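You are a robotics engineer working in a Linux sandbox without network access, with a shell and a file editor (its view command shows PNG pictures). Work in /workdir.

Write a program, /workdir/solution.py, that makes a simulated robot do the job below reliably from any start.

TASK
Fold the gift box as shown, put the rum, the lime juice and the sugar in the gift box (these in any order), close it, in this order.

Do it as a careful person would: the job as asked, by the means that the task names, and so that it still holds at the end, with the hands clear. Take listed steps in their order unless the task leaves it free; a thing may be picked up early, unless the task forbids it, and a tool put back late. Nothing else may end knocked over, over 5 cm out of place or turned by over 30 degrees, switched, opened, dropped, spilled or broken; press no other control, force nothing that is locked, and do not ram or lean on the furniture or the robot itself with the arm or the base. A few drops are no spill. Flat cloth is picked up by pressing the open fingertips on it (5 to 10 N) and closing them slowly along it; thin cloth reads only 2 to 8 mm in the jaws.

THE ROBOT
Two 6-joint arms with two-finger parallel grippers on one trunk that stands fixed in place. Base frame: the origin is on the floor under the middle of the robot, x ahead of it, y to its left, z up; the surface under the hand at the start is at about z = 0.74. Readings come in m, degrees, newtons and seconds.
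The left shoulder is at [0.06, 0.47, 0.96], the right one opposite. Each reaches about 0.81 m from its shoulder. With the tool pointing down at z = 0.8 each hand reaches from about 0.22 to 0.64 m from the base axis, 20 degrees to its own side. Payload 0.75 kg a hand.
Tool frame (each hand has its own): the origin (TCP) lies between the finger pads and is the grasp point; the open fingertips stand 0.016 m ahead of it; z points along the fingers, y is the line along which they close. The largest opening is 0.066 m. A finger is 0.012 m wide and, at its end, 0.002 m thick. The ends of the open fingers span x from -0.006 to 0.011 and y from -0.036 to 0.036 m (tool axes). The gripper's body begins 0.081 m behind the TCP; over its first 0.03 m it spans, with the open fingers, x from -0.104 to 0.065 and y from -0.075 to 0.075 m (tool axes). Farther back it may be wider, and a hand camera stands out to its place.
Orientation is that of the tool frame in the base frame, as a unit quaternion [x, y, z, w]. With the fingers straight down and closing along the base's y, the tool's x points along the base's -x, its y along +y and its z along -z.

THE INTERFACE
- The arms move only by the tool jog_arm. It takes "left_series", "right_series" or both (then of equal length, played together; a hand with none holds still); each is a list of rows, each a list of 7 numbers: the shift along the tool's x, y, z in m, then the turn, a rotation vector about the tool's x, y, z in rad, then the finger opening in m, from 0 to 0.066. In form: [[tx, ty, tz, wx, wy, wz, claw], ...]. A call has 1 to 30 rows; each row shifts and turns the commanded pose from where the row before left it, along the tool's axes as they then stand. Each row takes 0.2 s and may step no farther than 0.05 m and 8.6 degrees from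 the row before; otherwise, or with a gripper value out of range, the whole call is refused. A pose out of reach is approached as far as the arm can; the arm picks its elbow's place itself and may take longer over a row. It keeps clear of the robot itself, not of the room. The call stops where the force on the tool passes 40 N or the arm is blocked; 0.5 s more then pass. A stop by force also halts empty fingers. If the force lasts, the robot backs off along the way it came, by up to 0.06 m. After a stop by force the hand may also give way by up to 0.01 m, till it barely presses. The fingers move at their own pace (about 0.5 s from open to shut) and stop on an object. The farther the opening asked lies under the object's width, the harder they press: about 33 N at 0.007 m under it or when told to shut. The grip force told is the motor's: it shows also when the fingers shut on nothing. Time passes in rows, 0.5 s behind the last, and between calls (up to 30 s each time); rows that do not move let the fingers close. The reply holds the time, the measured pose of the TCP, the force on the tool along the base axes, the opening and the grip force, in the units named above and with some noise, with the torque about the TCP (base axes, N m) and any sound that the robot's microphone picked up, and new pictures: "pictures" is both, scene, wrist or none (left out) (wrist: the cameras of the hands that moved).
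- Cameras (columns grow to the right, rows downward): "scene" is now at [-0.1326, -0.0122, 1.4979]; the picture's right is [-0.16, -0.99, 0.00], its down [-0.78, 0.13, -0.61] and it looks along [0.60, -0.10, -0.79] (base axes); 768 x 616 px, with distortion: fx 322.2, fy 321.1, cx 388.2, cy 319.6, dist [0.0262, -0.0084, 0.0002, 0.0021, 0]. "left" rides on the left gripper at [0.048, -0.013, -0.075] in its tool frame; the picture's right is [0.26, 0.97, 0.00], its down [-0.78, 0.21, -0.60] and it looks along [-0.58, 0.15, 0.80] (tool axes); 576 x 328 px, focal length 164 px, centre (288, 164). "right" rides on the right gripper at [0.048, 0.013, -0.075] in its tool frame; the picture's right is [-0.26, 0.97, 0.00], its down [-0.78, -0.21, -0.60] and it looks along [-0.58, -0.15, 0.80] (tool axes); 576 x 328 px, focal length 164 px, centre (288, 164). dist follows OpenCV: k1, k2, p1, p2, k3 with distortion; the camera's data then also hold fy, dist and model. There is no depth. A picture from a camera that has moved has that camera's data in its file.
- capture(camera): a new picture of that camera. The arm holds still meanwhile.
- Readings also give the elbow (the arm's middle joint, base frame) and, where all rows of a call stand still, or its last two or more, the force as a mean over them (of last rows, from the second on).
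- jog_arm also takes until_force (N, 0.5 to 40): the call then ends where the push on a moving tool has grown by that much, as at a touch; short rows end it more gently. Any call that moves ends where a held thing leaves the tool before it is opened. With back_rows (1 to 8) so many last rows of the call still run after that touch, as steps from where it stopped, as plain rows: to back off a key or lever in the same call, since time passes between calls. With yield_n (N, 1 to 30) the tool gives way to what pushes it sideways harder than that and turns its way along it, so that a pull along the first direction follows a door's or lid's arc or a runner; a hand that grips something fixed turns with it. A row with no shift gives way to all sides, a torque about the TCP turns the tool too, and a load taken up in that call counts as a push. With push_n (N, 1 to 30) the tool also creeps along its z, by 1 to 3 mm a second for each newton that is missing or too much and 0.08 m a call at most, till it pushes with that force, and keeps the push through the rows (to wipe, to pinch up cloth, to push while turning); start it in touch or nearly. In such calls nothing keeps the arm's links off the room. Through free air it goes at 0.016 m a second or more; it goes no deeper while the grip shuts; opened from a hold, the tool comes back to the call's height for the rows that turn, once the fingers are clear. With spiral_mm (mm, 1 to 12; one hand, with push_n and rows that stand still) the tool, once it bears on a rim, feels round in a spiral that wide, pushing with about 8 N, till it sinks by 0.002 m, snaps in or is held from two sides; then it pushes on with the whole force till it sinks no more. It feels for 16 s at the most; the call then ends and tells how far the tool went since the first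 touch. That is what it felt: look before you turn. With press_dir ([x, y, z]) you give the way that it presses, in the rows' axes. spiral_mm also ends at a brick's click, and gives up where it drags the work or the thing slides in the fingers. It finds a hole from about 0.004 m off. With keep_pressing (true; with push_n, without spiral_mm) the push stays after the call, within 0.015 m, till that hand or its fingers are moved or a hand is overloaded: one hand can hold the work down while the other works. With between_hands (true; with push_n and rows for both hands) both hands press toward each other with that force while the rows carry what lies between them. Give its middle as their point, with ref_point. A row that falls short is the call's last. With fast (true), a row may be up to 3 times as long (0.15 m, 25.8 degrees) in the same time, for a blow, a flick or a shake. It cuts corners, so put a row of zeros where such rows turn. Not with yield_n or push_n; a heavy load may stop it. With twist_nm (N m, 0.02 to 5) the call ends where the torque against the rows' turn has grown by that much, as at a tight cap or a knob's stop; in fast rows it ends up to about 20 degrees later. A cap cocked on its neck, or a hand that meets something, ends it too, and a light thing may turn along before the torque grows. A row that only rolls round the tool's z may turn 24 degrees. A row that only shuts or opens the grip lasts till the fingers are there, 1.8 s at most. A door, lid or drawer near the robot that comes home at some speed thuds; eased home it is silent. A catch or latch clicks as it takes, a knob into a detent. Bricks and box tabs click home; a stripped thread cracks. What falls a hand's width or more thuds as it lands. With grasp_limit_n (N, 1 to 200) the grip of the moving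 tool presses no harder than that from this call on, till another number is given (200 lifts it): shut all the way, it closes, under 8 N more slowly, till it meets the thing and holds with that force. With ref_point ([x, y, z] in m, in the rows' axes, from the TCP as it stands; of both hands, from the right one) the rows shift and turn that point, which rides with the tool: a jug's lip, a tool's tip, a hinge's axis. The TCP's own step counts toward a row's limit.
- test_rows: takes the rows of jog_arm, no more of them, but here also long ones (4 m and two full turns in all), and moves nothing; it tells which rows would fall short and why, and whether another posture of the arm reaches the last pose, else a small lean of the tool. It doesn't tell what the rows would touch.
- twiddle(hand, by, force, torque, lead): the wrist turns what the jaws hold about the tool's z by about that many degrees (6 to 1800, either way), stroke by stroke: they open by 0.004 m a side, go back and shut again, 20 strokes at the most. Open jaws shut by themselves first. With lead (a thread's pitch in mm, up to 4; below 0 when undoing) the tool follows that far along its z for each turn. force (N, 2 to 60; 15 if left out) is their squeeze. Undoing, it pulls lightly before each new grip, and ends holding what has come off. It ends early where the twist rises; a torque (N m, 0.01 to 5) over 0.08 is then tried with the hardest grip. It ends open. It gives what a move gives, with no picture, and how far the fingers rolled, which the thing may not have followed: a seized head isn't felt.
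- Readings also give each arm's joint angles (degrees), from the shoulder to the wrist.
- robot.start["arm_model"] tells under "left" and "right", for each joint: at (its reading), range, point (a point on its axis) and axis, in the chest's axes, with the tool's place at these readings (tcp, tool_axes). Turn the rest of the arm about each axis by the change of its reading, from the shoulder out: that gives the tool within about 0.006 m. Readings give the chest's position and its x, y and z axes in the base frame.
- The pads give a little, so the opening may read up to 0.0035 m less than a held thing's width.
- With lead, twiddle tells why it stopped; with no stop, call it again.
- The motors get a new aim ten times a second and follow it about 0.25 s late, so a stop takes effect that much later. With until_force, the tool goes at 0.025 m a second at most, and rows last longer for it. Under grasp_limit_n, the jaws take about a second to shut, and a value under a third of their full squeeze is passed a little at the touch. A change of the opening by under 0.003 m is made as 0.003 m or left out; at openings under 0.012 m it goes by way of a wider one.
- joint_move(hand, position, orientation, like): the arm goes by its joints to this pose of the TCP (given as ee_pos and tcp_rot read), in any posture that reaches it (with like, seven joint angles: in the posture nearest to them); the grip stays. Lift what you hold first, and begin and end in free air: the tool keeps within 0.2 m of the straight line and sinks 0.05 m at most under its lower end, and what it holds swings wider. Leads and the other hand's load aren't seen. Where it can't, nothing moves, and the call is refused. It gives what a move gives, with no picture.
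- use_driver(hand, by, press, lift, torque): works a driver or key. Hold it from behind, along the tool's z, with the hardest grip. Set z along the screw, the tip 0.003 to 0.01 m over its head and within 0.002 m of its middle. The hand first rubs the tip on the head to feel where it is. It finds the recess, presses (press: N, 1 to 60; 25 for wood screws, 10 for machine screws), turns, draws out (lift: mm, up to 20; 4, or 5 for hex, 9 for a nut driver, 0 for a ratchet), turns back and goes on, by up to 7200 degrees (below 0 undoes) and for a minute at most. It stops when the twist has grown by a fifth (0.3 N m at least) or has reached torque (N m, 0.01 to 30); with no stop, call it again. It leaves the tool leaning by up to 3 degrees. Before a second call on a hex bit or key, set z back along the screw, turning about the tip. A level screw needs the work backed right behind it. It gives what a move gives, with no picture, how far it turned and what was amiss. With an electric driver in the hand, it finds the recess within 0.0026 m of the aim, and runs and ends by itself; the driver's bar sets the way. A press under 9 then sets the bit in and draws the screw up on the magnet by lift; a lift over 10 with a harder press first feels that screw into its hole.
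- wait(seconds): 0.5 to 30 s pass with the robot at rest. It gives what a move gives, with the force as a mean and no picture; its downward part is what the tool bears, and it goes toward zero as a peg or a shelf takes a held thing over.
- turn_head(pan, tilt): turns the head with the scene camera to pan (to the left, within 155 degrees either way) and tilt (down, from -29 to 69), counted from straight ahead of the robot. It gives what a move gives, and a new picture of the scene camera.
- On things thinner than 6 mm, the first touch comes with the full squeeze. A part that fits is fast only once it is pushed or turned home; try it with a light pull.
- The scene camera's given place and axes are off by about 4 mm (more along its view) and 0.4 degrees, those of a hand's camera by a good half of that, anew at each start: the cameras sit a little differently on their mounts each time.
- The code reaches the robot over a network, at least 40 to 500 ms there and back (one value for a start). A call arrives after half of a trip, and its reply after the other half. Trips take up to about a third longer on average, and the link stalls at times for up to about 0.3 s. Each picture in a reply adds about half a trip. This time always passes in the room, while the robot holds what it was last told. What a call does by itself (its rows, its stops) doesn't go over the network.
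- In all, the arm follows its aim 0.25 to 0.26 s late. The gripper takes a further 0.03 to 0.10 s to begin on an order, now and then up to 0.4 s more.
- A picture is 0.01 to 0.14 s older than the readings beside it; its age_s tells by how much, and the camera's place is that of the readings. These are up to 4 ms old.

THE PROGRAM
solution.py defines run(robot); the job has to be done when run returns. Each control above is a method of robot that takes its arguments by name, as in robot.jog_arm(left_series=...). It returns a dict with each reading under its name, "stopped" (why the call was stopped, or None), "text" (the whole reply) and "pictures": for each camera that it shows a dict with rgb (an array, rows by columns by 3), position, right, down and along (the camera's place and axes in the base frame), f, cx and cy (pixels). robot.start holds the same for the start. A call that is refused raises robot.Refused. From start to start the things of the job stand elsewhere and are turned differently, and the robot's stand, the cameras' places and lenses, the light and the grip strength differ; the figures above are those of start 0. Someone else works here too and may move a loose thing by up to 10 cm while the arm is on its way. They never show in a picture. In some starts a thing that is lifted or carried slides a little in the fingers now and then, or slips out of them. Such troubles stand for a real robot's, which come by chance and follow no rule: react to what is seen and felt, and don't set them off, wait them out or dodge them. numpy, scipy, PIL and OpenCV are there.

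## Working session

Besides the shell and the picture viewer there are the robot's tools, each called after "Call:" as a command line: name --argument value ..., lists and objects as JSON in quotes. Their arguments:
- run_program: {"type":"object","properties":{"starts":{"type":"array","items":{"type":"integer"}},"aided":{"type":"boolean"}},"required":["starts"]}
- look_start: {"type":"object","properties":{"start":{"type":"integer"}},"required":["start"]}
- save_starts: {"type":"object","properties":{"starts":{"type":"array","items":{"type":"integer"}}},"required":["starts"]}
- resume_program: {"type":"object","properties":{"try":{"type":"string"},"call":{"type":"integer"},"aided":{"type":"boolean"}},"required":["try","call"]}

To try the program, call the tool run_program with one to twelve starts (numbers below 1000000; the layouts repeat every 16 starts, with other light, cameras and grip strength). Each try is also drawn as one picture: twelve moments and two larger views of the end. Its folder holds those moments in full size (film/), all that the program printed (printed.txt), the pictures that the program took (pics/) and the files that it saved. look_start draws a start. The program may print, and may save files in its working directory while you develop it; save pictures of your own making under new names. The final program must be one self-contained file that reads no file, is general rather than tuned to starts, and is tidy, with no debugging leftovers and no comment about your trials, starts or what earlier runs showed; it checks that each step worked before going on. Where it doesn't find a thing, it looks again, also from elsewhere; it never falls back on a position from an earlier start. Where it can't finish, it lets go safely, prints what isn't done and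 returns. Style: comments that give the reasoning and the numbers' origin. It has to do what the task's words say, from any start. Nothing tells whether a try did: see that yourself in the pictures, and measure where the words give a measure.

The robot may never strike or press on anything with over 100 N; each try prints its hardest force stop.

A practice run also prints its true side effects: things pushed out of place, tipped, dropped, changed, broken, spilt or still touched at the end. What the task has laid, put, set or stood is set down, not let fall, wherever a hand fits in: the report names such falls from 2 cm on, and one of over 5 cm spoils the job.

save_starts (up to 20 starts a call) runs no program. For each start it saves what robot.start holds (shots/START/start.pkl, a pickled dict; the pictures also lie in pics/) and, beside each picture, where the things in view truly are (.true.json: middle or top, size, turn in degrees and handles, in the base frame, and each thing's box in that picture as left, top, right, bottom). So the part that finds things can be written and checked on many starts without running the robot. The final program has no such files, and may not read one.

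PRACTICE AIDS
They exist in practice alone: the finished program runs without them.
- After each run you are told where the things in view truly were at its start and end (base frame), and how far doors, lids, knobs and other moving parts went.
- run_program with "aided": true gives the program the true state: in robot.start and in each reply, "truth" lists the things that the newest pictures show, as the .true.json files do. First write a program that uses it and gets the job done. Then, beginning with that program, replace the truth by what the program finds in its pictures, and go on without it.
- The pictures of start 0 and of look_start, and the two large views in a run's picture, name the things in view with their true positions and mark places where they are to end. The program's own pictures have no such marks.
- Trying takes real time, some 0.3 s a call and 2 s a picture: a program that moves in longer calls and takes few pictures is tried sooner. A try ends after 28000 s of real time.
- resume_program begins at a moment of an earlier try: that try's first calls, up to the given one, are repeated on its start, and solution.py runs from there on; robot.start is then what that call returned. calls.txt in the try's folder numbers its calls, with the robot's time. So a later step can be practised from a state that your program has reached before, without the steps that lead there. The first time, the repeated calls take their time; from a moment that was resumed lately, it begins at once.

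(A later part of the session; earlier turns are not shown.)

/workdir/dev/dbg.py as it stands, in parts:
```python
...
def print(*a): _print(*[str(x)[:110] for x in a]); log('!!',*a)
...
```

```bash
cd /workdir; cat dev/dbg.py dev/run.py dev/mk.sh dev/replay.py dev/pick.py; cat /tmp/held.py | head -30; ls runs | tail -15
```

```text
import pickle,sys,traceback
np.set_printoptions(precision=1,suppress=True,linewidth=200)
SHORT={'front wall':'FW','wall top':'WT','inner wall':'IW','left front ear':'fFE','right front ear':'nFE','left back ear':'fBE','right back ear':'nBE','lid flap':'FL','left side':'fS','right side':'nS','left lid wing':'fW','right lid wing':'nW','lid':'LID','back wall':'BW'}
MINE={'FW':'front wall','WT':'wall top','IW':'inner wall','fFE':'far front ear','nFE':'near front ear','fBE':'far back ear','nBE':'near back ear','FL':'flap','fS':'far side','nS':'near side','fW':'far wing','nW':'near wing','LID':'lid','BW':'back wall'}
SAID={}; _print=print; LOG=[]; JOB=[]
def log(*a):
    with open('log.txt','a') as f: _print(*[round(float(x),1) if isinstance(x,(float,np.floating)) else x for x in a],file=f)
def print(*a): _print(*[str(x)[:110] for x in a]); log('!!',*a)
class Spy:
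    """counts calls, keeps the newest truth"""
    def __init__(s,robot,n=0): s._r=robot; s.start=robot.start; s.Refused=robot.Refused; s.n=n; s.T={}; s.fresh={}; s.time=0; s.note(robot.start)
    def note(s,reply):
        t=reply.get('truth') or []; s.time=reply.get('time',s.time)
        if isinstance(t,dict): t=t['things']
        if reply.get('pictures'):
            s.fresh={x['name']:x for x in t}
            if 'gift box back wall' not in s.fresh and 'gift box lid' in s.fresh and 'gift box' in s.fresh:
                p=apply(inverse(true_box(s.fresh)),s.fresh['gift box lid']['pivot'])*1000
                s.fresh['gift box back wall']={'now':float(np.degrees(np.arctan2(p[2]-1.5,-96.7-p[1])))}
            s.T.update(s.fresh)
    def __getattr__(s,k):
        f=getattr(s._r,k)
        def call(**kw):
            s.n+=1; r=f(**kw); s.note(r)
            if r.get('heard'): log('      SOUND',s.n,r['heard'])
            if r.get('stopped'): log('      STOP',s.n,r['stopped'][:90])
            for key in r:
                if 'out of reach' in key or 'short' in key: log('      REACH',s.n,key[:80],str(r[key])[:150])
            return r
        return call
def true_box(T):
    b=T['gift box']; a=np.radians((b['yaw']+360)%360-180)
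    return frame(turn([0,0,a]),[b['centre'][0],b['centre'][1],TABLE])
def state(T):
    now={s:round(T['gift box '+n]['now']) for n,s in SHORT.items() if 'gift box '+n in T}
    for n in ('gift box','rum','lime juice','sugar'):
        if n in T: b=T[n]; now[n.split()[-1] if n=='gift box' else n.split()[0]]='(%d %d %d y%d t%d)'%(*[round(1000*c) for c in b['centre']],(b['yaw']+(360 if n=='gift box' else 180))%360-180,b['tilt'])
    new={k:v for k,v in now.items() if (SAID.get(k)!=v if isinstance(v,str) else abs(SAID.get(k,0)-v)>1)}; SAID.update(new); return ' '.join('%s%s'%kv for kv in new.items())
def truth_angles(T): return {MINE[s]:T['gift box '+n]['now'] for n,s in SHORT.items() if 'gift box '+n in T}
def wrong(eye,T):
    t=truth_angles(T); return ' '.join('%s %.0f/%.0f'%(s,eye.angles[n],t[n]) for s,n in MINE.items() if n in t and abs(eye.angles[n]-t[n])>(2.5 if s[1]=='S' else 5))
def snap(tag='',cam='scene'):
    r=JOB[0].robot
    if not r.T: log(tag,'#%d t%d'%(r.n,r.time)); return
    r.capture(camera=cam); log(tag,'#%d t%d'%(r.n,r.time),state(r.fresh))
def note(eye,last,shown): eye.last,eye.shown=last,shown
def overlay(view,poses):
    im=view.rgb.clip(0,255).astype(np.uint8).copy()
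    n,pl,px,nr=silhouette(view,poses); o=find_edges(view,px,nr,3) if len(px) else []
    for p,k in zip(px,o): cv2.circle(im,tuple((p+.5).astype(int)),1,(0,0,255) if abs(k)<1.2 else (255,0,0),-1)
    return im
def checkpoint(i,job):
    def dump(o): return {k:v for k,v in o.__dict__.items() if k not in ('body','eye','arms','robot','shown','things')}
    pickle.dump(dict(i=i,n=job.robot.n,T=job.robot.T,things={k.name:v for k,v in job.things.items()},job=dump(job),eye=dump(job.eye),body=dump(job.body),arms={h:dump(a) for h,a in job.arms.items()}),open('ck_%s.pkl'%i,'wb'))
def restore(robot,blob):
    import base64,zlib
    ds=[pickle.loads(zlib.decompress(base64.b64decode(b))) for b in blob]
    d=min(ds,key=lambda d:sum(np.linalg.norm((d['arms'][h]['reading']@inverse(TO_TIP))[:3,3]-robot.start[h+'_ee_pos']) for h in HANDS)); r=Spy(robot,d['n']); r.T={**d['T'],**r.T}
    def make(c,v): o=c.__new__(c); o.__dict__.update(v); return o
    body=make(Body,d['body']); body.arms={h:make(Arm,v) for h,v in d['arms'].items()}; body.robot=r
    eye=make(Tracker,d['eye']); eye.body=body; job=make(Job,d['job']); job.body=body; job.eye=eye; job.arms=body.arms; job.robot=r
    job.things={it:d['things'][it.name] for it in ITEMS if it.name in d['things']}
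    for k,v in FRESH.items(): job.__dict__.setdefault(k,v)
    return job,d['i']
FRESH={}
TRIES=5
_look=Tracker.look
LOOKS=[]
def spy_look(self,name,view=None,tries=1,options=({},)):
    view=view or self.capture(name); r=self.body.robot
    rec=dict(pos=view.pose[:3,3],mean=view.rgb.mean(),n=r.n,name=name,state=self.state.copy(),cov=self.cov.copy(),angles=dict(self.angles),unsure=dict(self.unsure),options=options,tries=tries,T=dict(r.fresh),arms={h:(a.q.copy(),a.reading.copy(),a.width) for h,a in self.body.arms.items()})
    ok=_look(self,name,view,tries,options); LOOKS.append(rec)
    e=''
    if 'gift box' in r.fresh: d=inverse(true_box(r.fresh))@self.box; e='err %s %.1f'%(d[:2,3]*1000,np.degrees(yaw_of(d)))
    log('      look #%d'%r.n,*self.last,e,'|',state(r.fresh),'| est/true',wrong(self,r.fresh))
    return ok
Tracker.look=spy_look
def watch(cls,name,cam='scene'):
    f=getattr(cls,name)
    def g(self,*a,**k):
        out=f(self,*a,**k); snap('   after %s %s'%(name,' '.join(getattr(x,'name',str(x)) for x in a if isinstance(x,(int,str,Item)))),cam); return out
    setattr(cls,name,g)
_refine=Item.refine
def spy_refine(self,view,camera,pose):
    s,p=_refine(self,view,camera,pose)
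    if s>0.4: log('      item',self.name,'%.2f'%s,p[:2,3]*1000,np.degrees(yaw_of(p)))
    return s,p
Item.refine=spy_refine
_holds=Bench.holds
def spy_holds(self,hand,a,b):
    log('      width',hand,self.arms[hand].width*1000); return _holds(self,hand,a,b)
Bench.holds=spy_holds
_withdraw=Bench.withdraw
def spy_withdraw(self):
    snap('   FAILED')
    for h in HANDS:
        if self.arms[h].pose[2,3]<TABLE+0.2: snap('   FAILED '+h,h)
    _withdraw(self)
Bench.withdraw=spy_withdraw
def drive(robot,until=99,blob=None,skip=()):
    job,i0=restore(robot,blob) if blob else (Job(Spy(robot)),0); JOB.append(job)
    try:
        for i,(name,action) in enumerate(job.steps()):
            if i<i0 or i>until or i in skip: continue
            log('==',i,name); ok=job.do(name,action,TRIES); snap('   end'); checkpoint(i+1,job)
            if not ok: print('GAVE UP',i,name); break
    finally:
        pickle.dump(LOOKS,open('looks.pkl','wb'))
    return job
for n in ('pinch','sweep','tuck_ear','pick','set_down','slide','lift_lid'): watch(Job,n)
def run(robot):
    drive(robot,UNTIL,BLOB)
# usage: mk.sh until [checkpoint rundir-prefix ...]
cd /workdir; cat dev/motion.py dev/vision.py dev/items.py dev/job.py dev/dbg.py dev/run.py > solution.py
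python3 - "$@" <<'PY'
import sys,glob,base64,zlib,pickle,ast
blob=[]
for r in sys.argv[3:]:
  for f in sorted(glob.glob('/workdir/runs/%s/ck_%s.pkl'%(r,sys.argv[2]))):
    raw=open(f,'rb').read(); blob.append(base64.b64encode(zlib.compress(raw)).decode()); print(f.split('/')[3],'call',pickle.loads(raw)['n'])
open('/workdir/solution.py','a').write('\nUNTIL=%s\nBLOB=%r\n'%(sys.argv[1],blob)); ast.parse(open('/workdir/solution.py').read())
PY
python3 -c "import runpy; runpy.run_path(\"/workdir/solution.py\")" && python3 -m pyflakes solution.py 2>/dev/null | grep -i undefined
"""offline re-run of logged looks"""
import os,sys,glob,pickle,json,numpy as np
sys.path.insert(0,'/workdir/dev')
exec(''.join(open('/workdir/dev/%s.py'%n).read() for n in ('motion',os.environ.get('VISION','vision'),'items','job','dbg')))
Tracker.look=_look
import geo
class Fake: pass
def looks(run):
    d=sorted(glob.glob("/workdir/runs/%s*"%run),key=len)[0]; L=pickle.load(open(d+'/looks.pkl','rb'))
    pics=sorted(glob.glob(d+'/pics/*.png')); out=[]
    for r in L:
        best=None
        for f in pics:
            if r['name'] not in f.split('/')[-1]: continue
            p=json.load(open(f.replace('.png','.json')))
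            if 'pos' in r: e=np.linalg.norm(np.array(p['position'])-r['pos'])+abs(cv2.imread(f).mean()-r['mean'])
            elif r['name']=='scene': e=0
            else: e=abs(np.linalg.norm(apply(inverse(r['arms'][r['name']][1]),p['position'])-[.048,-.013*OWN[r['name']],-.091]))
            if best is None or e<best[0]: best=(e,f)
        r['file']=best[1]; out.append(r)
    return out
def tracker(r):
    rb=Fake(); rb.start=geo.start(9); b=Body(rb)
    for h,(q,reading,w) in r['arms'].items(): b.arms[h].q=q; b.arms[h].reading=reading; b.arms[h].width=w
    t=Tracker(b); t.state=r['state'].copy(); t.cov=r['cov'].copy(); t.angles=dict(r['angles']); t.unsure=dict(r['unsure'])
    return t,(View(geo.load(r['file']),b.arms.get(r['name'])) if 'FINGER' in globals() else View(geo.load(r['file'])))
import sys,glob,re
from PIL import Image,ImageDraw
# usage: pick.py cols run:call run:call ...   (call numbers as in calls.txt; run:all for every picture)
cols=int(sys.argv[1]); ims=[]
def table(r):
    d=glob.glob('/workdir/runs/%s*'%r.split('/')[0])[int(r.split('/')[1]) if '/' in r else 0]; pics=sorted(glob.glob(d+'/pics/*.png'),key=lambda f:int(f.split('/')[-1].split('_')[0]))
    calls=[int(re.match(r'\s*(\d+)',l).group(1)) for l in open(d+'/calls.txt') if re.match(r'\s*\d+',l) and ('capture' in l or 'turn_head' in l)]
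    n=min(len(pics),len(calls)); return dict(zip(calls[-n:],pics[-n:]))
for a in sys.argv[2:]:
    r,i=a.split(':'); t=table(r)
    for c in (t if i=='all' else map(int,i.split(','))):
        f=t[c]; im=Image.open(f).convert('RGB')
        im=im.crop((150,170,620,438)).resize((576,328),Image.LANCZOS) if 'scene' in f else im.rotate(180)
        ImageDraw.Draw(im).text((3,3),'%s:%d'%(r,c),fill=(255,0,0),font_size=16); ims.append(im)
W=Image.new('RGB',(576*cols,328*((len(ims)+cols-1)//cols)))
for k,im in enumerate(ims): W.paste(im,(576*(k%cols),328*(k//cols)))
W.save('/tmp/a.png')
import sys; sys.argv=sys.argv[:1]
exec(open('/workdir/dev/replay.py').read())
Item.refine=_refine
for run in ('090_start3','090_start4','090_start6','090_start7','090_start8','090_start10'):
  d='/workdir/runs/'+run; L=pickle.load(open(d+'/looks.pkl','rb'))
  pics=sorted(glob.glob(d+'/pics/*.png'),key=lambda f:int(f.split('/')[-1].split('_')[0]))
  calls=[int(l.split()[0]) for l in open(d+'/calls.txt') if 'capture' in l or 'turn_head' in l]; n=min(len(pics),len(calls)); F=dict(zip(calls[-n:],pics[-n:]))
  for r in L:
    for it in ITEMS:
      if r['name']!='scene' and it.name in r['T'] and r['T'][it.name]['centre'][2]>0.79:
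        r['file']=F[r['n']]; t,view=tracker(r); h=r['name']; ok=t.look(h,view,3); arm=t.body.arms[h]; arm.error=t.state[JOINTS[h]]
        T=r['T'][it.name]; true=spot(*T['centre'][:2],T['yaw']); true[2,3]=T['centre'][2]-it.height/2000
        held=min((arm.pose@inverse(Job.grip_on(it,0,-8,az)) for az in (0,180)),key=lambda p:abs(p[2,2]-1))
        s,seen=it.refine(view,t.camera(h,view,t.state),held,held[2,3])
        f=lambda p:(lambda e:'%s %.1f'%(e[:3,3]*1000,(np.degrees(yaw_of(e))+90)%180-90))(inverse(frame(true[:3,:3]*(1 if it.marks else 1),true[:3,3]))@p)
        _print(run,it.name,t.last[1:3],'%.2f'%s,'blind',f(held),'seen',f(seen),'flip' if gap(seen,held)[1]>90 else '')
092_start3
092_start4
092_start6
092_start7
093_start3
094_start0
094_start1
094_start11
094_start12
094_start13
094_start14
094_start15
094_start2
094_start5
094_start9
```

```bash
cd /workdir; for s in 13 14; do echo "#### $s"; sed -n '/== 7/,$p' runs/094_start$s/log.txt | cut -c1-190 | head -70; done
```

```text
#### 13
== 7 fold the front wall
      look #322 scene 371 372 0.5 True err [ 1.8 -0.6] -0.6 | box(359 68 742 y1 t0) | est/true 
   after slide  #323 t572 
      look #326 left 105 107 1.0 True err [ 2.4 -2.6] -0.7 |  | est/true 
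      look #328 right 63 72 0.8 True err [-0.4 -1.6] -0.9 |  | est/true 
      width right 1.8
         [10.7 84.8 92. ] [-9.1  8.1  2. ]
         [11.1 78.1 85.2] [-8.4  6.7  6.2]
         [12.1 79.  68.6] [ 2.4 -3.6  8.3]
         [12.2 73.9 64. ] [-13.9  12.3  23.7]
      STOP 343 stopped in row 3 (left hand): the force on the tool passed its limit at 40 N (the readings
!! fold the front wall: stopped in row 3 (left hand): the force on the tool passed its limit at 40 N (the readings are from after the stop); the commanded pose is now the measured one
   FAILED #344 t611 FW91 WT61 IW10 fFE98 nFE94 fS83 box(358 64 741 y0 t0)
   FAILED left #345 t611 
   FAILED right #346 t611 
      look #358 scene 316 401 4.3 True err [1.1 1.3] -0.9 | FW51 WT33 IW2 nFE87 box(357 1 742 y0 t0) | est/true FW 31/51 WT 28/33 IW 70/2 nFE 75/87
      look #374 scene 337 403 3.6 True err [ 1.2 -2.8] -0.6 | FW42 fFE78 nFE85 box(363 40 741 y1 t0) | est/true FW 33/42 IW 69/1 nFE 75/85
      look #390 scene 222 404 3.0 True err [ 1.4 50.7] -0.8 | FW16 WT25 IW-1 nFE73 box(360 -12 742 y1 t0) | est/true FW 33/16 IW 68/-1
      look #406 scene 214 405 0.4 True err [ 1.7 55.7] -0.5 | FW12 WT12 fFE74 box(360 16 742 y1 t0) | est/true FW 33/12 WT 27/12 IW 68/-2
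   after slide  #407 t723 
      look #409 right 42 77 1.2 True err [-2.2 55.1] -0.3 | nS87 | est/true FW 33/12 WT 27/12 IW 68/-2
      width right 2.0
      look #415 left 50 148 0.8 False err [-0.3 54.1] -0.3 | FW9 nS90 box(358 17 741 y1 t0) | est/true FW 33/9 WT 27/12 IW 68/-2
      look #416 scene 185 395 0.5 True err [ 0.7 55.2] -0.1 |  | est/true FW 33/9 WT 27/12 IW 68/-2
         [ 14.3 114.7  60.8] [ 1.  -0.8  4.1]
         [ 11.6 103.6  56.1] [-6.6  5.1  3.3]
         [12.1 85.6 48.7] [-8.   5.1  2.5]
         [11.7 78.4 40.1] [-8.8  7.6  2.2]
      way (62, 35, 10, 38, 7) #422 t749 box(357 17 741 y1 t0)
         [12.4 80.1 31.1] [-8.6  7.4  1.5]
      way (68, 24, 4, 32, 14) #424 t750 
         [11.9 84.3 22.6] [-10.3   7.7   1.9]
      way (74, 18, 0, 28, 20) #426 t751 
         [11.9 88.2 17.8] [-11.4   7.    3. ]
      shut #428 t753 
      lifted #430 t755 
      width left 0.0
      shut #434 t759 FW7 box(357 17 741 y2 t0)
      lifted #436 t761 
      width left 0.0
      shut #440 t765 
      lifted #442 t766 box(357 16 742 y2 t0)
      width left 0.0
      width left 27.0
!! fold the front wall: the inner wall isn't between the fingers
   FAILED #445 t769 FW3 box(357 17 741 y2 t0)
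   FAILED left #446 t769 
   FAILED right #447 t769 
      look #459 scene 349 379 2.0 True err [ 1.1 -0.9] -0.1 | FW11 box(358 20 742 y1 t0) | est/true FW 40/11 WT 32/12 IW 72/-1
      look #475 scene 341 382 0.7 True err [ 1.  -1.9] -0.4 | box(363 67 742 y1 t0) | est/true FW 41/11 WT 33/12 IW 72/-1
   after slide  #476 t820 
      look #478 right 73 80 0.7 True err [-1.1 -2. ] -0.6 |  | est/true FW 41/11 WT 33/12
      width right 2.0
      look #484 left 79 124 0.7 True err [ 0.6 -2. ] -0.8 | FW9 box(362 68 741 y1 t0) | est/true FW 41/9 WT 34/12 IW 74/-1
         [ 11.  116.4  57.8] [ 1.1 -0.7  3.8]
         [ 12.2 105.5  54.2] [-8.1  5.   3.3]
         [12.6 86.1 49.4] [-9.2  6.2  2.5]
         [11.6 80.5 41. ] [-8.5  6.4  1.9]
      way (62, 35, 10, 38, 7) #490 t844 
         [11.2 80.4 31.8] [-9.6  7.7  1.6]
      way (68, 24, 4, 32, 14) #492 t845 
         [10.7 83.2 22.4] [-10.5   7.    1.1]
      way (74, 18, 0, 28, 20) #494 t847 
         [11.1 88.4 17.8] [-10.9   8.1   2.3]
      shut #496 t849 fFE86 box(362 67 741 y1 t0)
      lifted #498 t850 fFE74 fS86
      width left 0.0
      shut #502 t855 fFE92
      lifted #504 t856 fFE88 fS84
      width left 0.0
#### 14
== 7 fold the front wall
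   after slide  #318 t605 
      look #326 left 92 94 1.3 True err [-3.1 -4.2] -0.5 | box(361 79 742 y2 t0) | est/true 
      look #328 right 65 82 1.7 True err [-6.5 -0.4] -1.4 |  | est/true 
      width right 2.0
         [ 7.9 85.1 89.3] [-8.1  7.1  0.8]
         [11.8 79.4 81.4] [-5.7  3.8  2.6]
         [11.8 83.1 64.6] [ 2.3 -2.   4.1]
         [12.2 77.9 50.3] [-6.3  4.9  3.3]
         [12.3 77.4 41.2] [-7.8  6.4  2.3]
      way (62, 35, 10, 38, 7) #345 t659 box(360 76 741 y1 t0)
         [13.1 80.5 31.8] [-8.1  6.4  1.4]
      way (68, 24, 4, 32, 14) #347 t660 
         [12.4 85.3 22.5] [-9.8  7.1  2. ]
      way (74, 18, 0, 28, 20) #349 t662 
         [12.1 88.6 17.7] [-10.5   6.4   2.9]
      shut #351 t664 fFE88 fS90 box(361 75 741 y0 t0)
      lifted #353 t666 fFE74
      width left 0.0
      shut #357 t670 fFE86
      lifted #359 t672 fFE83 box(361 75 744 y0 t1)
      width left 0.0
      shut #363 t677 fFE86 fS88 box(361 75 741 y0 t0)
      lifted #365 t679 fFE80
      width left 0.0
      width left 27.0
!! fold the front wall: the inner wall isn't between the fingers
   FAILED #368 t682 fFE74 box(360 75 741 y1 t0)
   FAILED left #369 t682 
   FAILED right #370 t682 
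      REACH 371 right hand out of reach, approached as far as the arm can row 1 (row 1: the arm can't take that pose from this posture; short by 0.0 m and 4.0 degrees)
      look #382 scene 336 381 1.1 True err [-6.2 -0.5] -0.9 | box(360 76 741 y1 t0) | est/true FW 49/0 WT 34/1 IW 73/1
   after slide  #383 t704 
      look #385 right 63 69 0.4 True err [-6.9 -0.4] -1.2 |  | est/true FW 49/0 WT 34/1
      width right 2.0
      look #391 left 98 146 1.6 True err [-4.8 -4. ] -0.1 | box(360 75 741 y0 t0) | est/true FW 50/0 WT 37/1 IW 76/1
         [ 11.1 115.9  57.7] [-6.8  4.5  4.6]
         [ 14.9 103.4  56.1] [-7.3  5.4  4.5]
         [11.1 85.1 49.3] [-7.4  5.   2. ]
         [14.2 79.  40.6] [-8.3  6.9  2.3]
      way (62, 35, 10, 38, 7) #397 t730 
         [12.1 81.  31.1] [-8.9  6.8  2.6]
      way (68, 24, 4, 32, 14) #399 t732 
         [12.7 86.3 22.7] [-9.8  8.   2. ]
      way (74, 18, 0, 28, 20) #401 t733 box(360 74 741 y0 t0)
         [10.5 88.2 18.6] [-12.5   7.7   4.2]
      shut #403 t735 fFE86 box(360 73 741 y0 t0)
      lifted #405 t737 fFE79
      width left 0.0
      shut #409 t742 fFE91
      lifted #411 t743 fFE87 box(360 73 743 y0 t1)
      width left 0.0
      shut #415 t748 fFE92 box(360 73 741 y0 t0)
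      lifted #417 t750 fFE87 fS86 box(360 73 742 y0 t0)
      width left 0.0
      width left 27.0
!! fold the front wall: the inner wall isn't between the fingers
   FAILED #420 t753 fFE76 box(360 73 741 y0 t0)
   FAILED left #421 t753 
   FAILED right #422 t753 
      REACH 423 right hand out of reach, approached as far as the arm can row 1 (row 1: the arm can't take that pose from this posture; short by 0.0 m and 4.0 degrees)
      look #434 scene 340 383 0.9 True err [-6.5 -0.5] -0.5 | fFE74 | est/true FW 49/0 WT 35/1 IW 74/1
   after slide  #435 t775 
      look #437 right 62 71 0.4 True err [-7.2 -0.6] -0.8 |  | est/true FW 49/0 WT 35/1 IW 74/1
      width right 2.0
      look #443 left 87 150 1.3 True err [-6.9  0.3] -0.1 | box(362 72 741 y-1 t0) | est/true FW 49/0 WT 37/1 IW 76/1
         [ 15.4 116.9  59.8] [-6.7  2.6  3.2]
         [ 15.1 102.4  56.7] [-5.7  5.   3.7]
         [10.2 85.5 48.3] [-7.9  5.6  1.9]
         [12.1 79.3 40.6] [-7.4  6.6  1.7]
```

```bash
cd /workdir; for s in 11 15; do echo "#### $s"; sed -n '/== 21/,$p' runs/094_start$s/log.txt | cut -c1-190 | head -70; done; ls -d runs/091*; sed -n '/== 21/,$p' $(ls -d runs/091* | head -1)/log.txt | cut -c1-190
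```

```text
#### 11
== 21 close the box
      width left 59.5
      look #571 left 45 51 0.2 True err [-3. -3.] -0.2 |  | est/true nBE 100/88
      width left 8.3
      look #579 left 106 109 0.8 True err [ 3.1 -3.9] 0.1 | BW38 box(363 73 741 y1 t0) rum(404 90 754 y-179 t0) lime(317 99 753 y168 t0) sugar(358 15 754 y2 t0) | est/true nBE 100/88
      look #582 right 24 46 0.5 False err [ 2.1 -2.9] 0.1 | LID28 box(364 72 741 y1 t0) rum(404 89 754 y-179 t0) sugar(358 14 754 y2 t0) | est/true nBE 100/88
      look #583 scene 397 422 0.4 True err [ 2.7 -2. ] -0.1 | lime(318 98 753 y168 t0) | est/true nBE 100/88
      raised #586 t1188 fBE96 LID62 BW84 box(364 71 741 y1 t0) rum(405 88 754 y-179 t0) sugar(358 14 754 y1 t0)
         [  1.3 -93.5  63.3]
      left up #588 t1192 fBE94 LID64
      (22, 156, 38, 66) #591 t1197 fBE89 LID75 BW86 rum(404 88 754 y-179 t0) lime(317 98 753 y168 t0)
         [  1.3  74.3 103.1] [  1.2 -90.2  60.5] [ 7.6 -7.  -2.3] [-4.5 -5.8  6.6]
      (19, 146, 42, 39) #593 t1199 LID80 box(365 70 741 y0 t0) rum(406 87 754 y-180 t0) lime(319 97 753 y167 t0) sugar(358 13 754 y1 t0)
         [  4.   59.  101.7] [  1.7 -90.9  58.9] [-4.2 16.5 24.7] [ -3.9 -11.9  15. ]
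      STOP 594 stopped in row 5 (left hand): the force on the tool passed its limit at 51 N (the readings
!! close the box: stopped in row 5 (left hand): the force on the tool passed its limit at 51 N (the readings are from after the stop); the commanded pose is now the measured one
   FAILED #595 t1201 nBE90 FL76 box(366 69 741 y0 t0) rum(408 85 754 y-180 t0) lime(321 96 753 y167 t0) sugar(359 11 754 y0 t0)
   FAILED left #596 t1201 
   FAILED right #597 t1201 
      look #607 scene 402 427 8.7 True err [ 2.2 -1.2] 0.1 | LID34 BW44 box(367 68 741 y0 t0) rum(408 84 754 y-180 t0) | est/true nBE 100/90
      width left 65.8
      look #609 left 48 55 0.6 True err [ 2.6 -3. ] -0.3 |  | est/true fBE 100/89 nBE 100/90
      width left 8.3
      look #616 left 98 100 0.6 True err [ 2.5 -3.7] -0.4 | box(363 71 741 y1 t0) rum(404 87 754 y-179 t0) lime(316 99 753 y169 t0) sugar(357 14 754 y1 t0) | est/true fBE 100/89 nBE 100/90
      look #619 right 47 56 0.4 True err [ 1.5 -3.5] -0.1 | box(364 70 741 y1 t0) rum(404 85 754 y-179 t0) lime(317 97 753 y169 t0) sugar(357 12 754 y1 t0) | est/true fBE 100/89 nBE 100/89
      raised #622 t1249 LID55 BW88 box(364 69 741 y1 t0) rum(405 85 754 y-179 t0)
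         [  1.8 -94.2  60.6]
      left up #624 t1253 
      (22, 156, 38, 66) #627 t1258 LID70
         [  1.8  75.9 103.8] [  1.6 -91.8  59.3] [ 7.2 -7.5 -2.5] [-5.5 -7.7  6. ]
      (19, 146, 42, 39) #629 t1260 LID73 BW90
         [ 2.9 56.7 95.2] [  1.5 -90.5  58.4] [0.8 2.  4.3] [-5.  -9.7 11.4]
      (9, 146, 42, 39) #631 t1263 LID83 rum(404 85 754 y-179 t0) sugar(357 13 754 y0 t0)
         [ 2.1 61.1 66.6] [  1.6 -89.3  57.3] [0.1 1.4 2.8] [ -5.4 -10.9  12.7]
      (8, 146, 20, 45) #633 t1266 box(364 70 741 y1 t0) rum(404 86 754 y-179 t0) lime(317 98 753 y169 t0)
         [ 1.5 68.  68.4] [  1.6 -88.9  57.3] [-5.6  7.2  0.5] [-3.8 -9.  13.2]
      (6, 150, 6, 60) #635 t1267 LID85 box(363 70 741 y1 t0)
         [ 1.1 80.8 67.7] [  1.8 -88.4  56.9] [-6.5  7.8  0.6] [ -5.3 -10.2  15. ]
      (-0.5, 153, 0, 60) #637 t1270 LID92 box(364 71 741 y1 t0) rum(404 87 754 y-179 t0) sugar(357 14 754 y0 t0)
         [-1.6 85.8 50. ] [  2.  -87.3  56. ] [-0.6  0.2 14.9] [ -7.7 -15.9  16.9]
      right off #641 t1276 rum(405 87 754 y-179 t0) sugar(358 14 754 y1 t0)
      parked #648 t1289 
      look #650 scene 317 348 0.7 True err [ 2.6 -2.1] -0.3 |  | est/true nBE 100/90
   end #651 t1300 
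#### 15
== 21 close the box
      width left 59.5
      look #633 left 42 45 0.6 True err [-0.1 -2.4] -0.5 |  | est/true 
      width left 8.5
      look #641 left 98 102 1.1 True err [ 3.  -1.6] -0.5 | LID33 box(361 71 741 y1 t0) rum(401 91 754 y-178 t0) lime(318 94 753 y169 t0) sugar(358 15 754 y-178 t0) | est/true 
      look #644 right 58 61 0.9 True err [-0.3  0.1] -0.1 | box(362 70 741 y1 t0) lime(318 93 753 y169 t0) sugar(358 14 754 y-178 t0) | est/true 
      raised #647 t1514 LID59 BW83
         [  2.9 -92.2  64.1]
      left up #649 t1519 fBE96 LID61
      (22, 156, 38, 66) #652 t1525 fBE91 nBE92 LID73 BW86 box(361 70 741 y1 t0) rum(401 90 754 y-178 t0)
         [  4.8  75.1 104.2] [  2.1 -89.2  60.6] [ 9.3 -8.4 -2.8] [-3.  -6.   7.3]
      (19, 146, 42, 39) #654 t1528 LID78 sugar(357 14 754 y-178 t0)
         [ 5.4 54.5 94.9] [  2.3 -88.4  59.4] [0.2 0.8 4.1] [-1.7 -8.  11.7]
      (9, 146, 42, 39) #656 t1532 LID86 BW89 rum(401 90 754 y-179 t0)
         [ 5.4 60.  64.8] [  2.1 -85.2  57.7] [2.1 0.9 3.3] [-3.6 -9.2 13.6]
      (8, 146, 20, 45) #658 t1535 LID92 rum(401 91 754 y-179 t0)
         [ 4.5 66.5 68.1] [  1.7 -84.5  56.4] [-7.   6.9  0.9] [-0.1 -2.3 11.6]
      (6, 150, 6, 60) #660 t1538 lime(317 93 753 y169 t0)
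         [ 3.9 80.1 66.5] [  1.7 -84.3  56. ] [-7.2  8.7  1.1] [-1.9 -5.9 12.9]
      (-0.5, 153, 0, 60) #662 t1542 
         [ 1.5 84.3 51.7] [  1.8 -83.   55.8] [-0.8 -1.  17.6] [ -4.4 -12.9  16.6]
      right off #666 t1549 LID94 lime(318 93 753 y169 t0)
      parked #673 t1564 BW87
      look #675 scene 300 319 2.3 True err [2.6 2. ] -0.1 |  | est/true 
   end #676 t1576 
runs/091_start4
== 21 close the box
      width left 58.5
      look #599 left 53 61 1.5 True err [-1.4  2.3] 0.0 | FW90 WT82 IW97 fFE90 fBE86 nBE99 fS89 nS89 fW99 nW90 BW46 box(367 -14 741 y89 t0) rum(353 29 754 y-91 t0) lime(354 -57 753 y-88 t0) 
      width left 8.4
      look #607 left 104 141 1.0 True err [-3.1 -1.3] -0.1 | box(367 72 741 y1 t0) rum(410 88 754 y-179 t0) lime(323 84 753 y-176 t0) sugar(366 11 754 y1 t0) | est/true fBE 100/86
      look #610 right 62 127 1.0 True err [-2.1 -1.9] 0.2 | FL80 LID42 box(367 71 741 y1 t0) rum(410 87 754 y-179 t0) lime(323 83 753 y-176 t0) sugar(366 10 754 y1 t0) | est/true fBE 100/86
      raised #613 t1320 fBE89 LID57 BW81 box(368 71 741 y1 t0) sugar(366 11 754 y1 t0)
         [  5.7 -92.2  65.1]
      left up #615 t1324 
      (22, 156, 38, 66) #618 t1329 nBE90 LID73 BW86
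         [  1.5  75.9 105.8] [  1.5 -88.9  64. ] [ 9.1 -7.9 -1.8] [-7.  -7.9  3. ]
      (19, 146, 42, 39) #620 t1331 FL99 LID76 box(368 65 741 y1 t0) rum(410 82 754 y-179 t0) lime(323 77 753 y-176 t0) sugar(366 5 754 y1 t0)
         [ 1.2 55.1 96.6] [ -0.7 -85.8  62.4] [1.8 0.1 4.2] [-6.7 -7.8  3.1]
      (9, 146, 42, 39) #622 t1335 LID85 box(367 64 741 y1 t0) rum(410 80 754 y-179 t0) lime(323 76 753 y-176 t0) sugar(366 3 754 y1 t0)
         [ 0.6 59.6 67.4] [ -0.5 -82.5  60.6] [ 1.4 -1.   4.8] [-7.4 -7.7  2.6]
      (8, 146, 20, 45) #624 t1337 FL91 box(367 66 741 y1 t0) rum(409 83 754 y-179 t0) lime(323 79 753 y-175 t0) sugar(366 6 754 y1 t0)
         [ 0.4 68.2 68.3] [ -0.5 -83.3  57.5] [-7.4  7.4  0.7] [-2.  -3.9  4.6]
      (6, 150, 6, 60) #626 t1339 LID89
         [ 0.4 81.  67.4] [ -0.8 -84.1  56.6] [-8.3  8.5  0.6] [-6.4 -7.5  3.2]
      (-1, 153, -1, 60) #628 t1342 FL86 LID94 BW88
         [-2.2 86.  50.9] [ -0.7 -81.1  54.5] [-1.4 -1.  19.3] [-4.9 -7.8  5.2]
      right off #632 t1348 rum(410 83 754 y-179 t0) lime(323 78 753 y-175 t0)
      parked #637 t1360 
      look #639 scene 239 285 0.5 True err [-2.7  2.3] 0.4 |  | est/true FL 77/86
   end #640 t1371 
```

```bash
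cd /workdir; ls runs/094_start15 runs/094_start15/film; cat runs/094_start15/printed.txt | tail -20; ls runs/094_start15/pics | tail -8; grep -n "FL" runs/094_start1[125]/log.txt runs/094_start9/log.txt | cut -c1-200 | tail -30
```

```text
runs/094_start15:
calls.txt
ck_1.pkl
ck_10.pkl
ck_11.pkl
ck_12.pkl
ck_13.pkl
ck_14.pkl
ck_15.pkl
ck_16.pkl
ck_17.pkl
ck_18.pkl
ck_19.pkl
ck_2.pkl
ck_20.pkl
ck_21.pkl
ck_22.pkl
ck_3.pkl
ck_4.pkl
ck_5.pkl
ck_6.pkl
ck_7.pkl
ck_8.pkl
ck_9.pkl
film
film.png
log.txt
looks.pkl
pics
printed.txt
solution.py

runs/094_start15/film:
00_0s.png
01_315s.png
02_654s.png
03_961s.png
04_1137s.png
05_1253s.png
06_1349s.png
07_1455s.png
08_1526s.png
09_1536s.png
10_1565s.png
11_1579s.png
tuck the front ears: the fingers missed the ear
put in the lime juice: the lime juice isn't under the hand
704_scene.json
704_scene.png
711_scene.json
711_scene.png
713_scene.json
713_scene.png
714_scene.json
714_scene.png
runs/094_start11/log.txt:145:   after lift_lid 227 120 #334 t657 FL2 LID112 BW40 box(361 78 757 y0 t7)
runs/094_start11/log.txt:153:   end #350 t699 FL-1 fW74 box(358 71 743 y1 t0)
runs/094_start11/log.txt:165:   end #374 t758 FL79 LID5 BW-1 box(358 72 742 y1 t0)
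runs/094_start11/log.txt:271:   FAILED #595 t1201 nBE90 FL76 box(366 69 741 y0 t0) rum(408 85 754 y-180 t0) lime(321 96 753 y167 t0) sugar(359 11 754 y0 t0)
runs/094_start12/log.txt:185:   after lift_lid 227 120 #436 t882 FL2 LID112 BW43 box(361 77 760 y0 t7)
runs/094_start12/log.txt:193:   end #452 t925 FL0 fW75 box(358 70 744 y0 t1)
runs/094_start12/log.txt:205:   end #476 t986 FL82 LID4 box(358 72 743 y-1 t0)
runs/094_start15/log.txt:176:   after lift_lid 227 120 #418 t941 FL2 LID111 BW41 box(360 75 758 y0 t7)
runs/094_start15/log.txt:184:   end #434 t988 FL-2 fW74 LID52 box(360 69 742 y0 t0)
runs/094_start15/log.txt:196:   end #458 t1054 FL85 LID3 box(361 70 742 y0 t0)
runs/094_start9/log.txt:146:   after lift_lid 227 120 #347 t670 FL2 LID112 BW40 box(358 69 755 y-1 t7)
runs/094_start9/log.txt:154:   end #363 t712 FL-1 fW74 box(359 63 741 y-1 t0)
runs/094_start9/log.txt:166:   end #387 t768 FL79 LID8 box(359 63 742 y-1 t0)
runs/094_start9/log.txt:259:      (19, 146, 42, 39) #587 t1179 fBE89 nBE89 FL75 box(383 35 741 y0 t0) rum(423 40 754 y-174 t0) lime(351 54 764 y-174 t13) sugar(375 -25 754 y3 t0)
runs/094_start9/log.txt:266:      look #601 scene 403 427 2.1 True err [0.3 2.9] 0.0 | FL80 LID35 BW45 box(386 32 741 y-1 t0) rum(426 37 754 y-175 t0) lime(355 52 764 y-175 t13) sugar(377 -27 754 y2 t
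```

```bash
cd /workdir; python3 - <<'E'
from PIL import Image
ims=[Image.open('runs/094_start15/film/'+n) for n in ('08_1526s.png','09_1536s.png','11_1579s.png')]
print([i.size for i in ims])
w,h=ims[0].size
W=Image.new('RGB',(w*2,h*2))
for k,i in enumerate(ims): W.paste(i,(w*(k%2),h*(k//2)))
W.save('/tmp/b.png')
E
python3 dev/pick.py 3 094_start15:652,654,656,658,660,662
```

```text
[(640, 400), (640, 400), (640, 400)]
```

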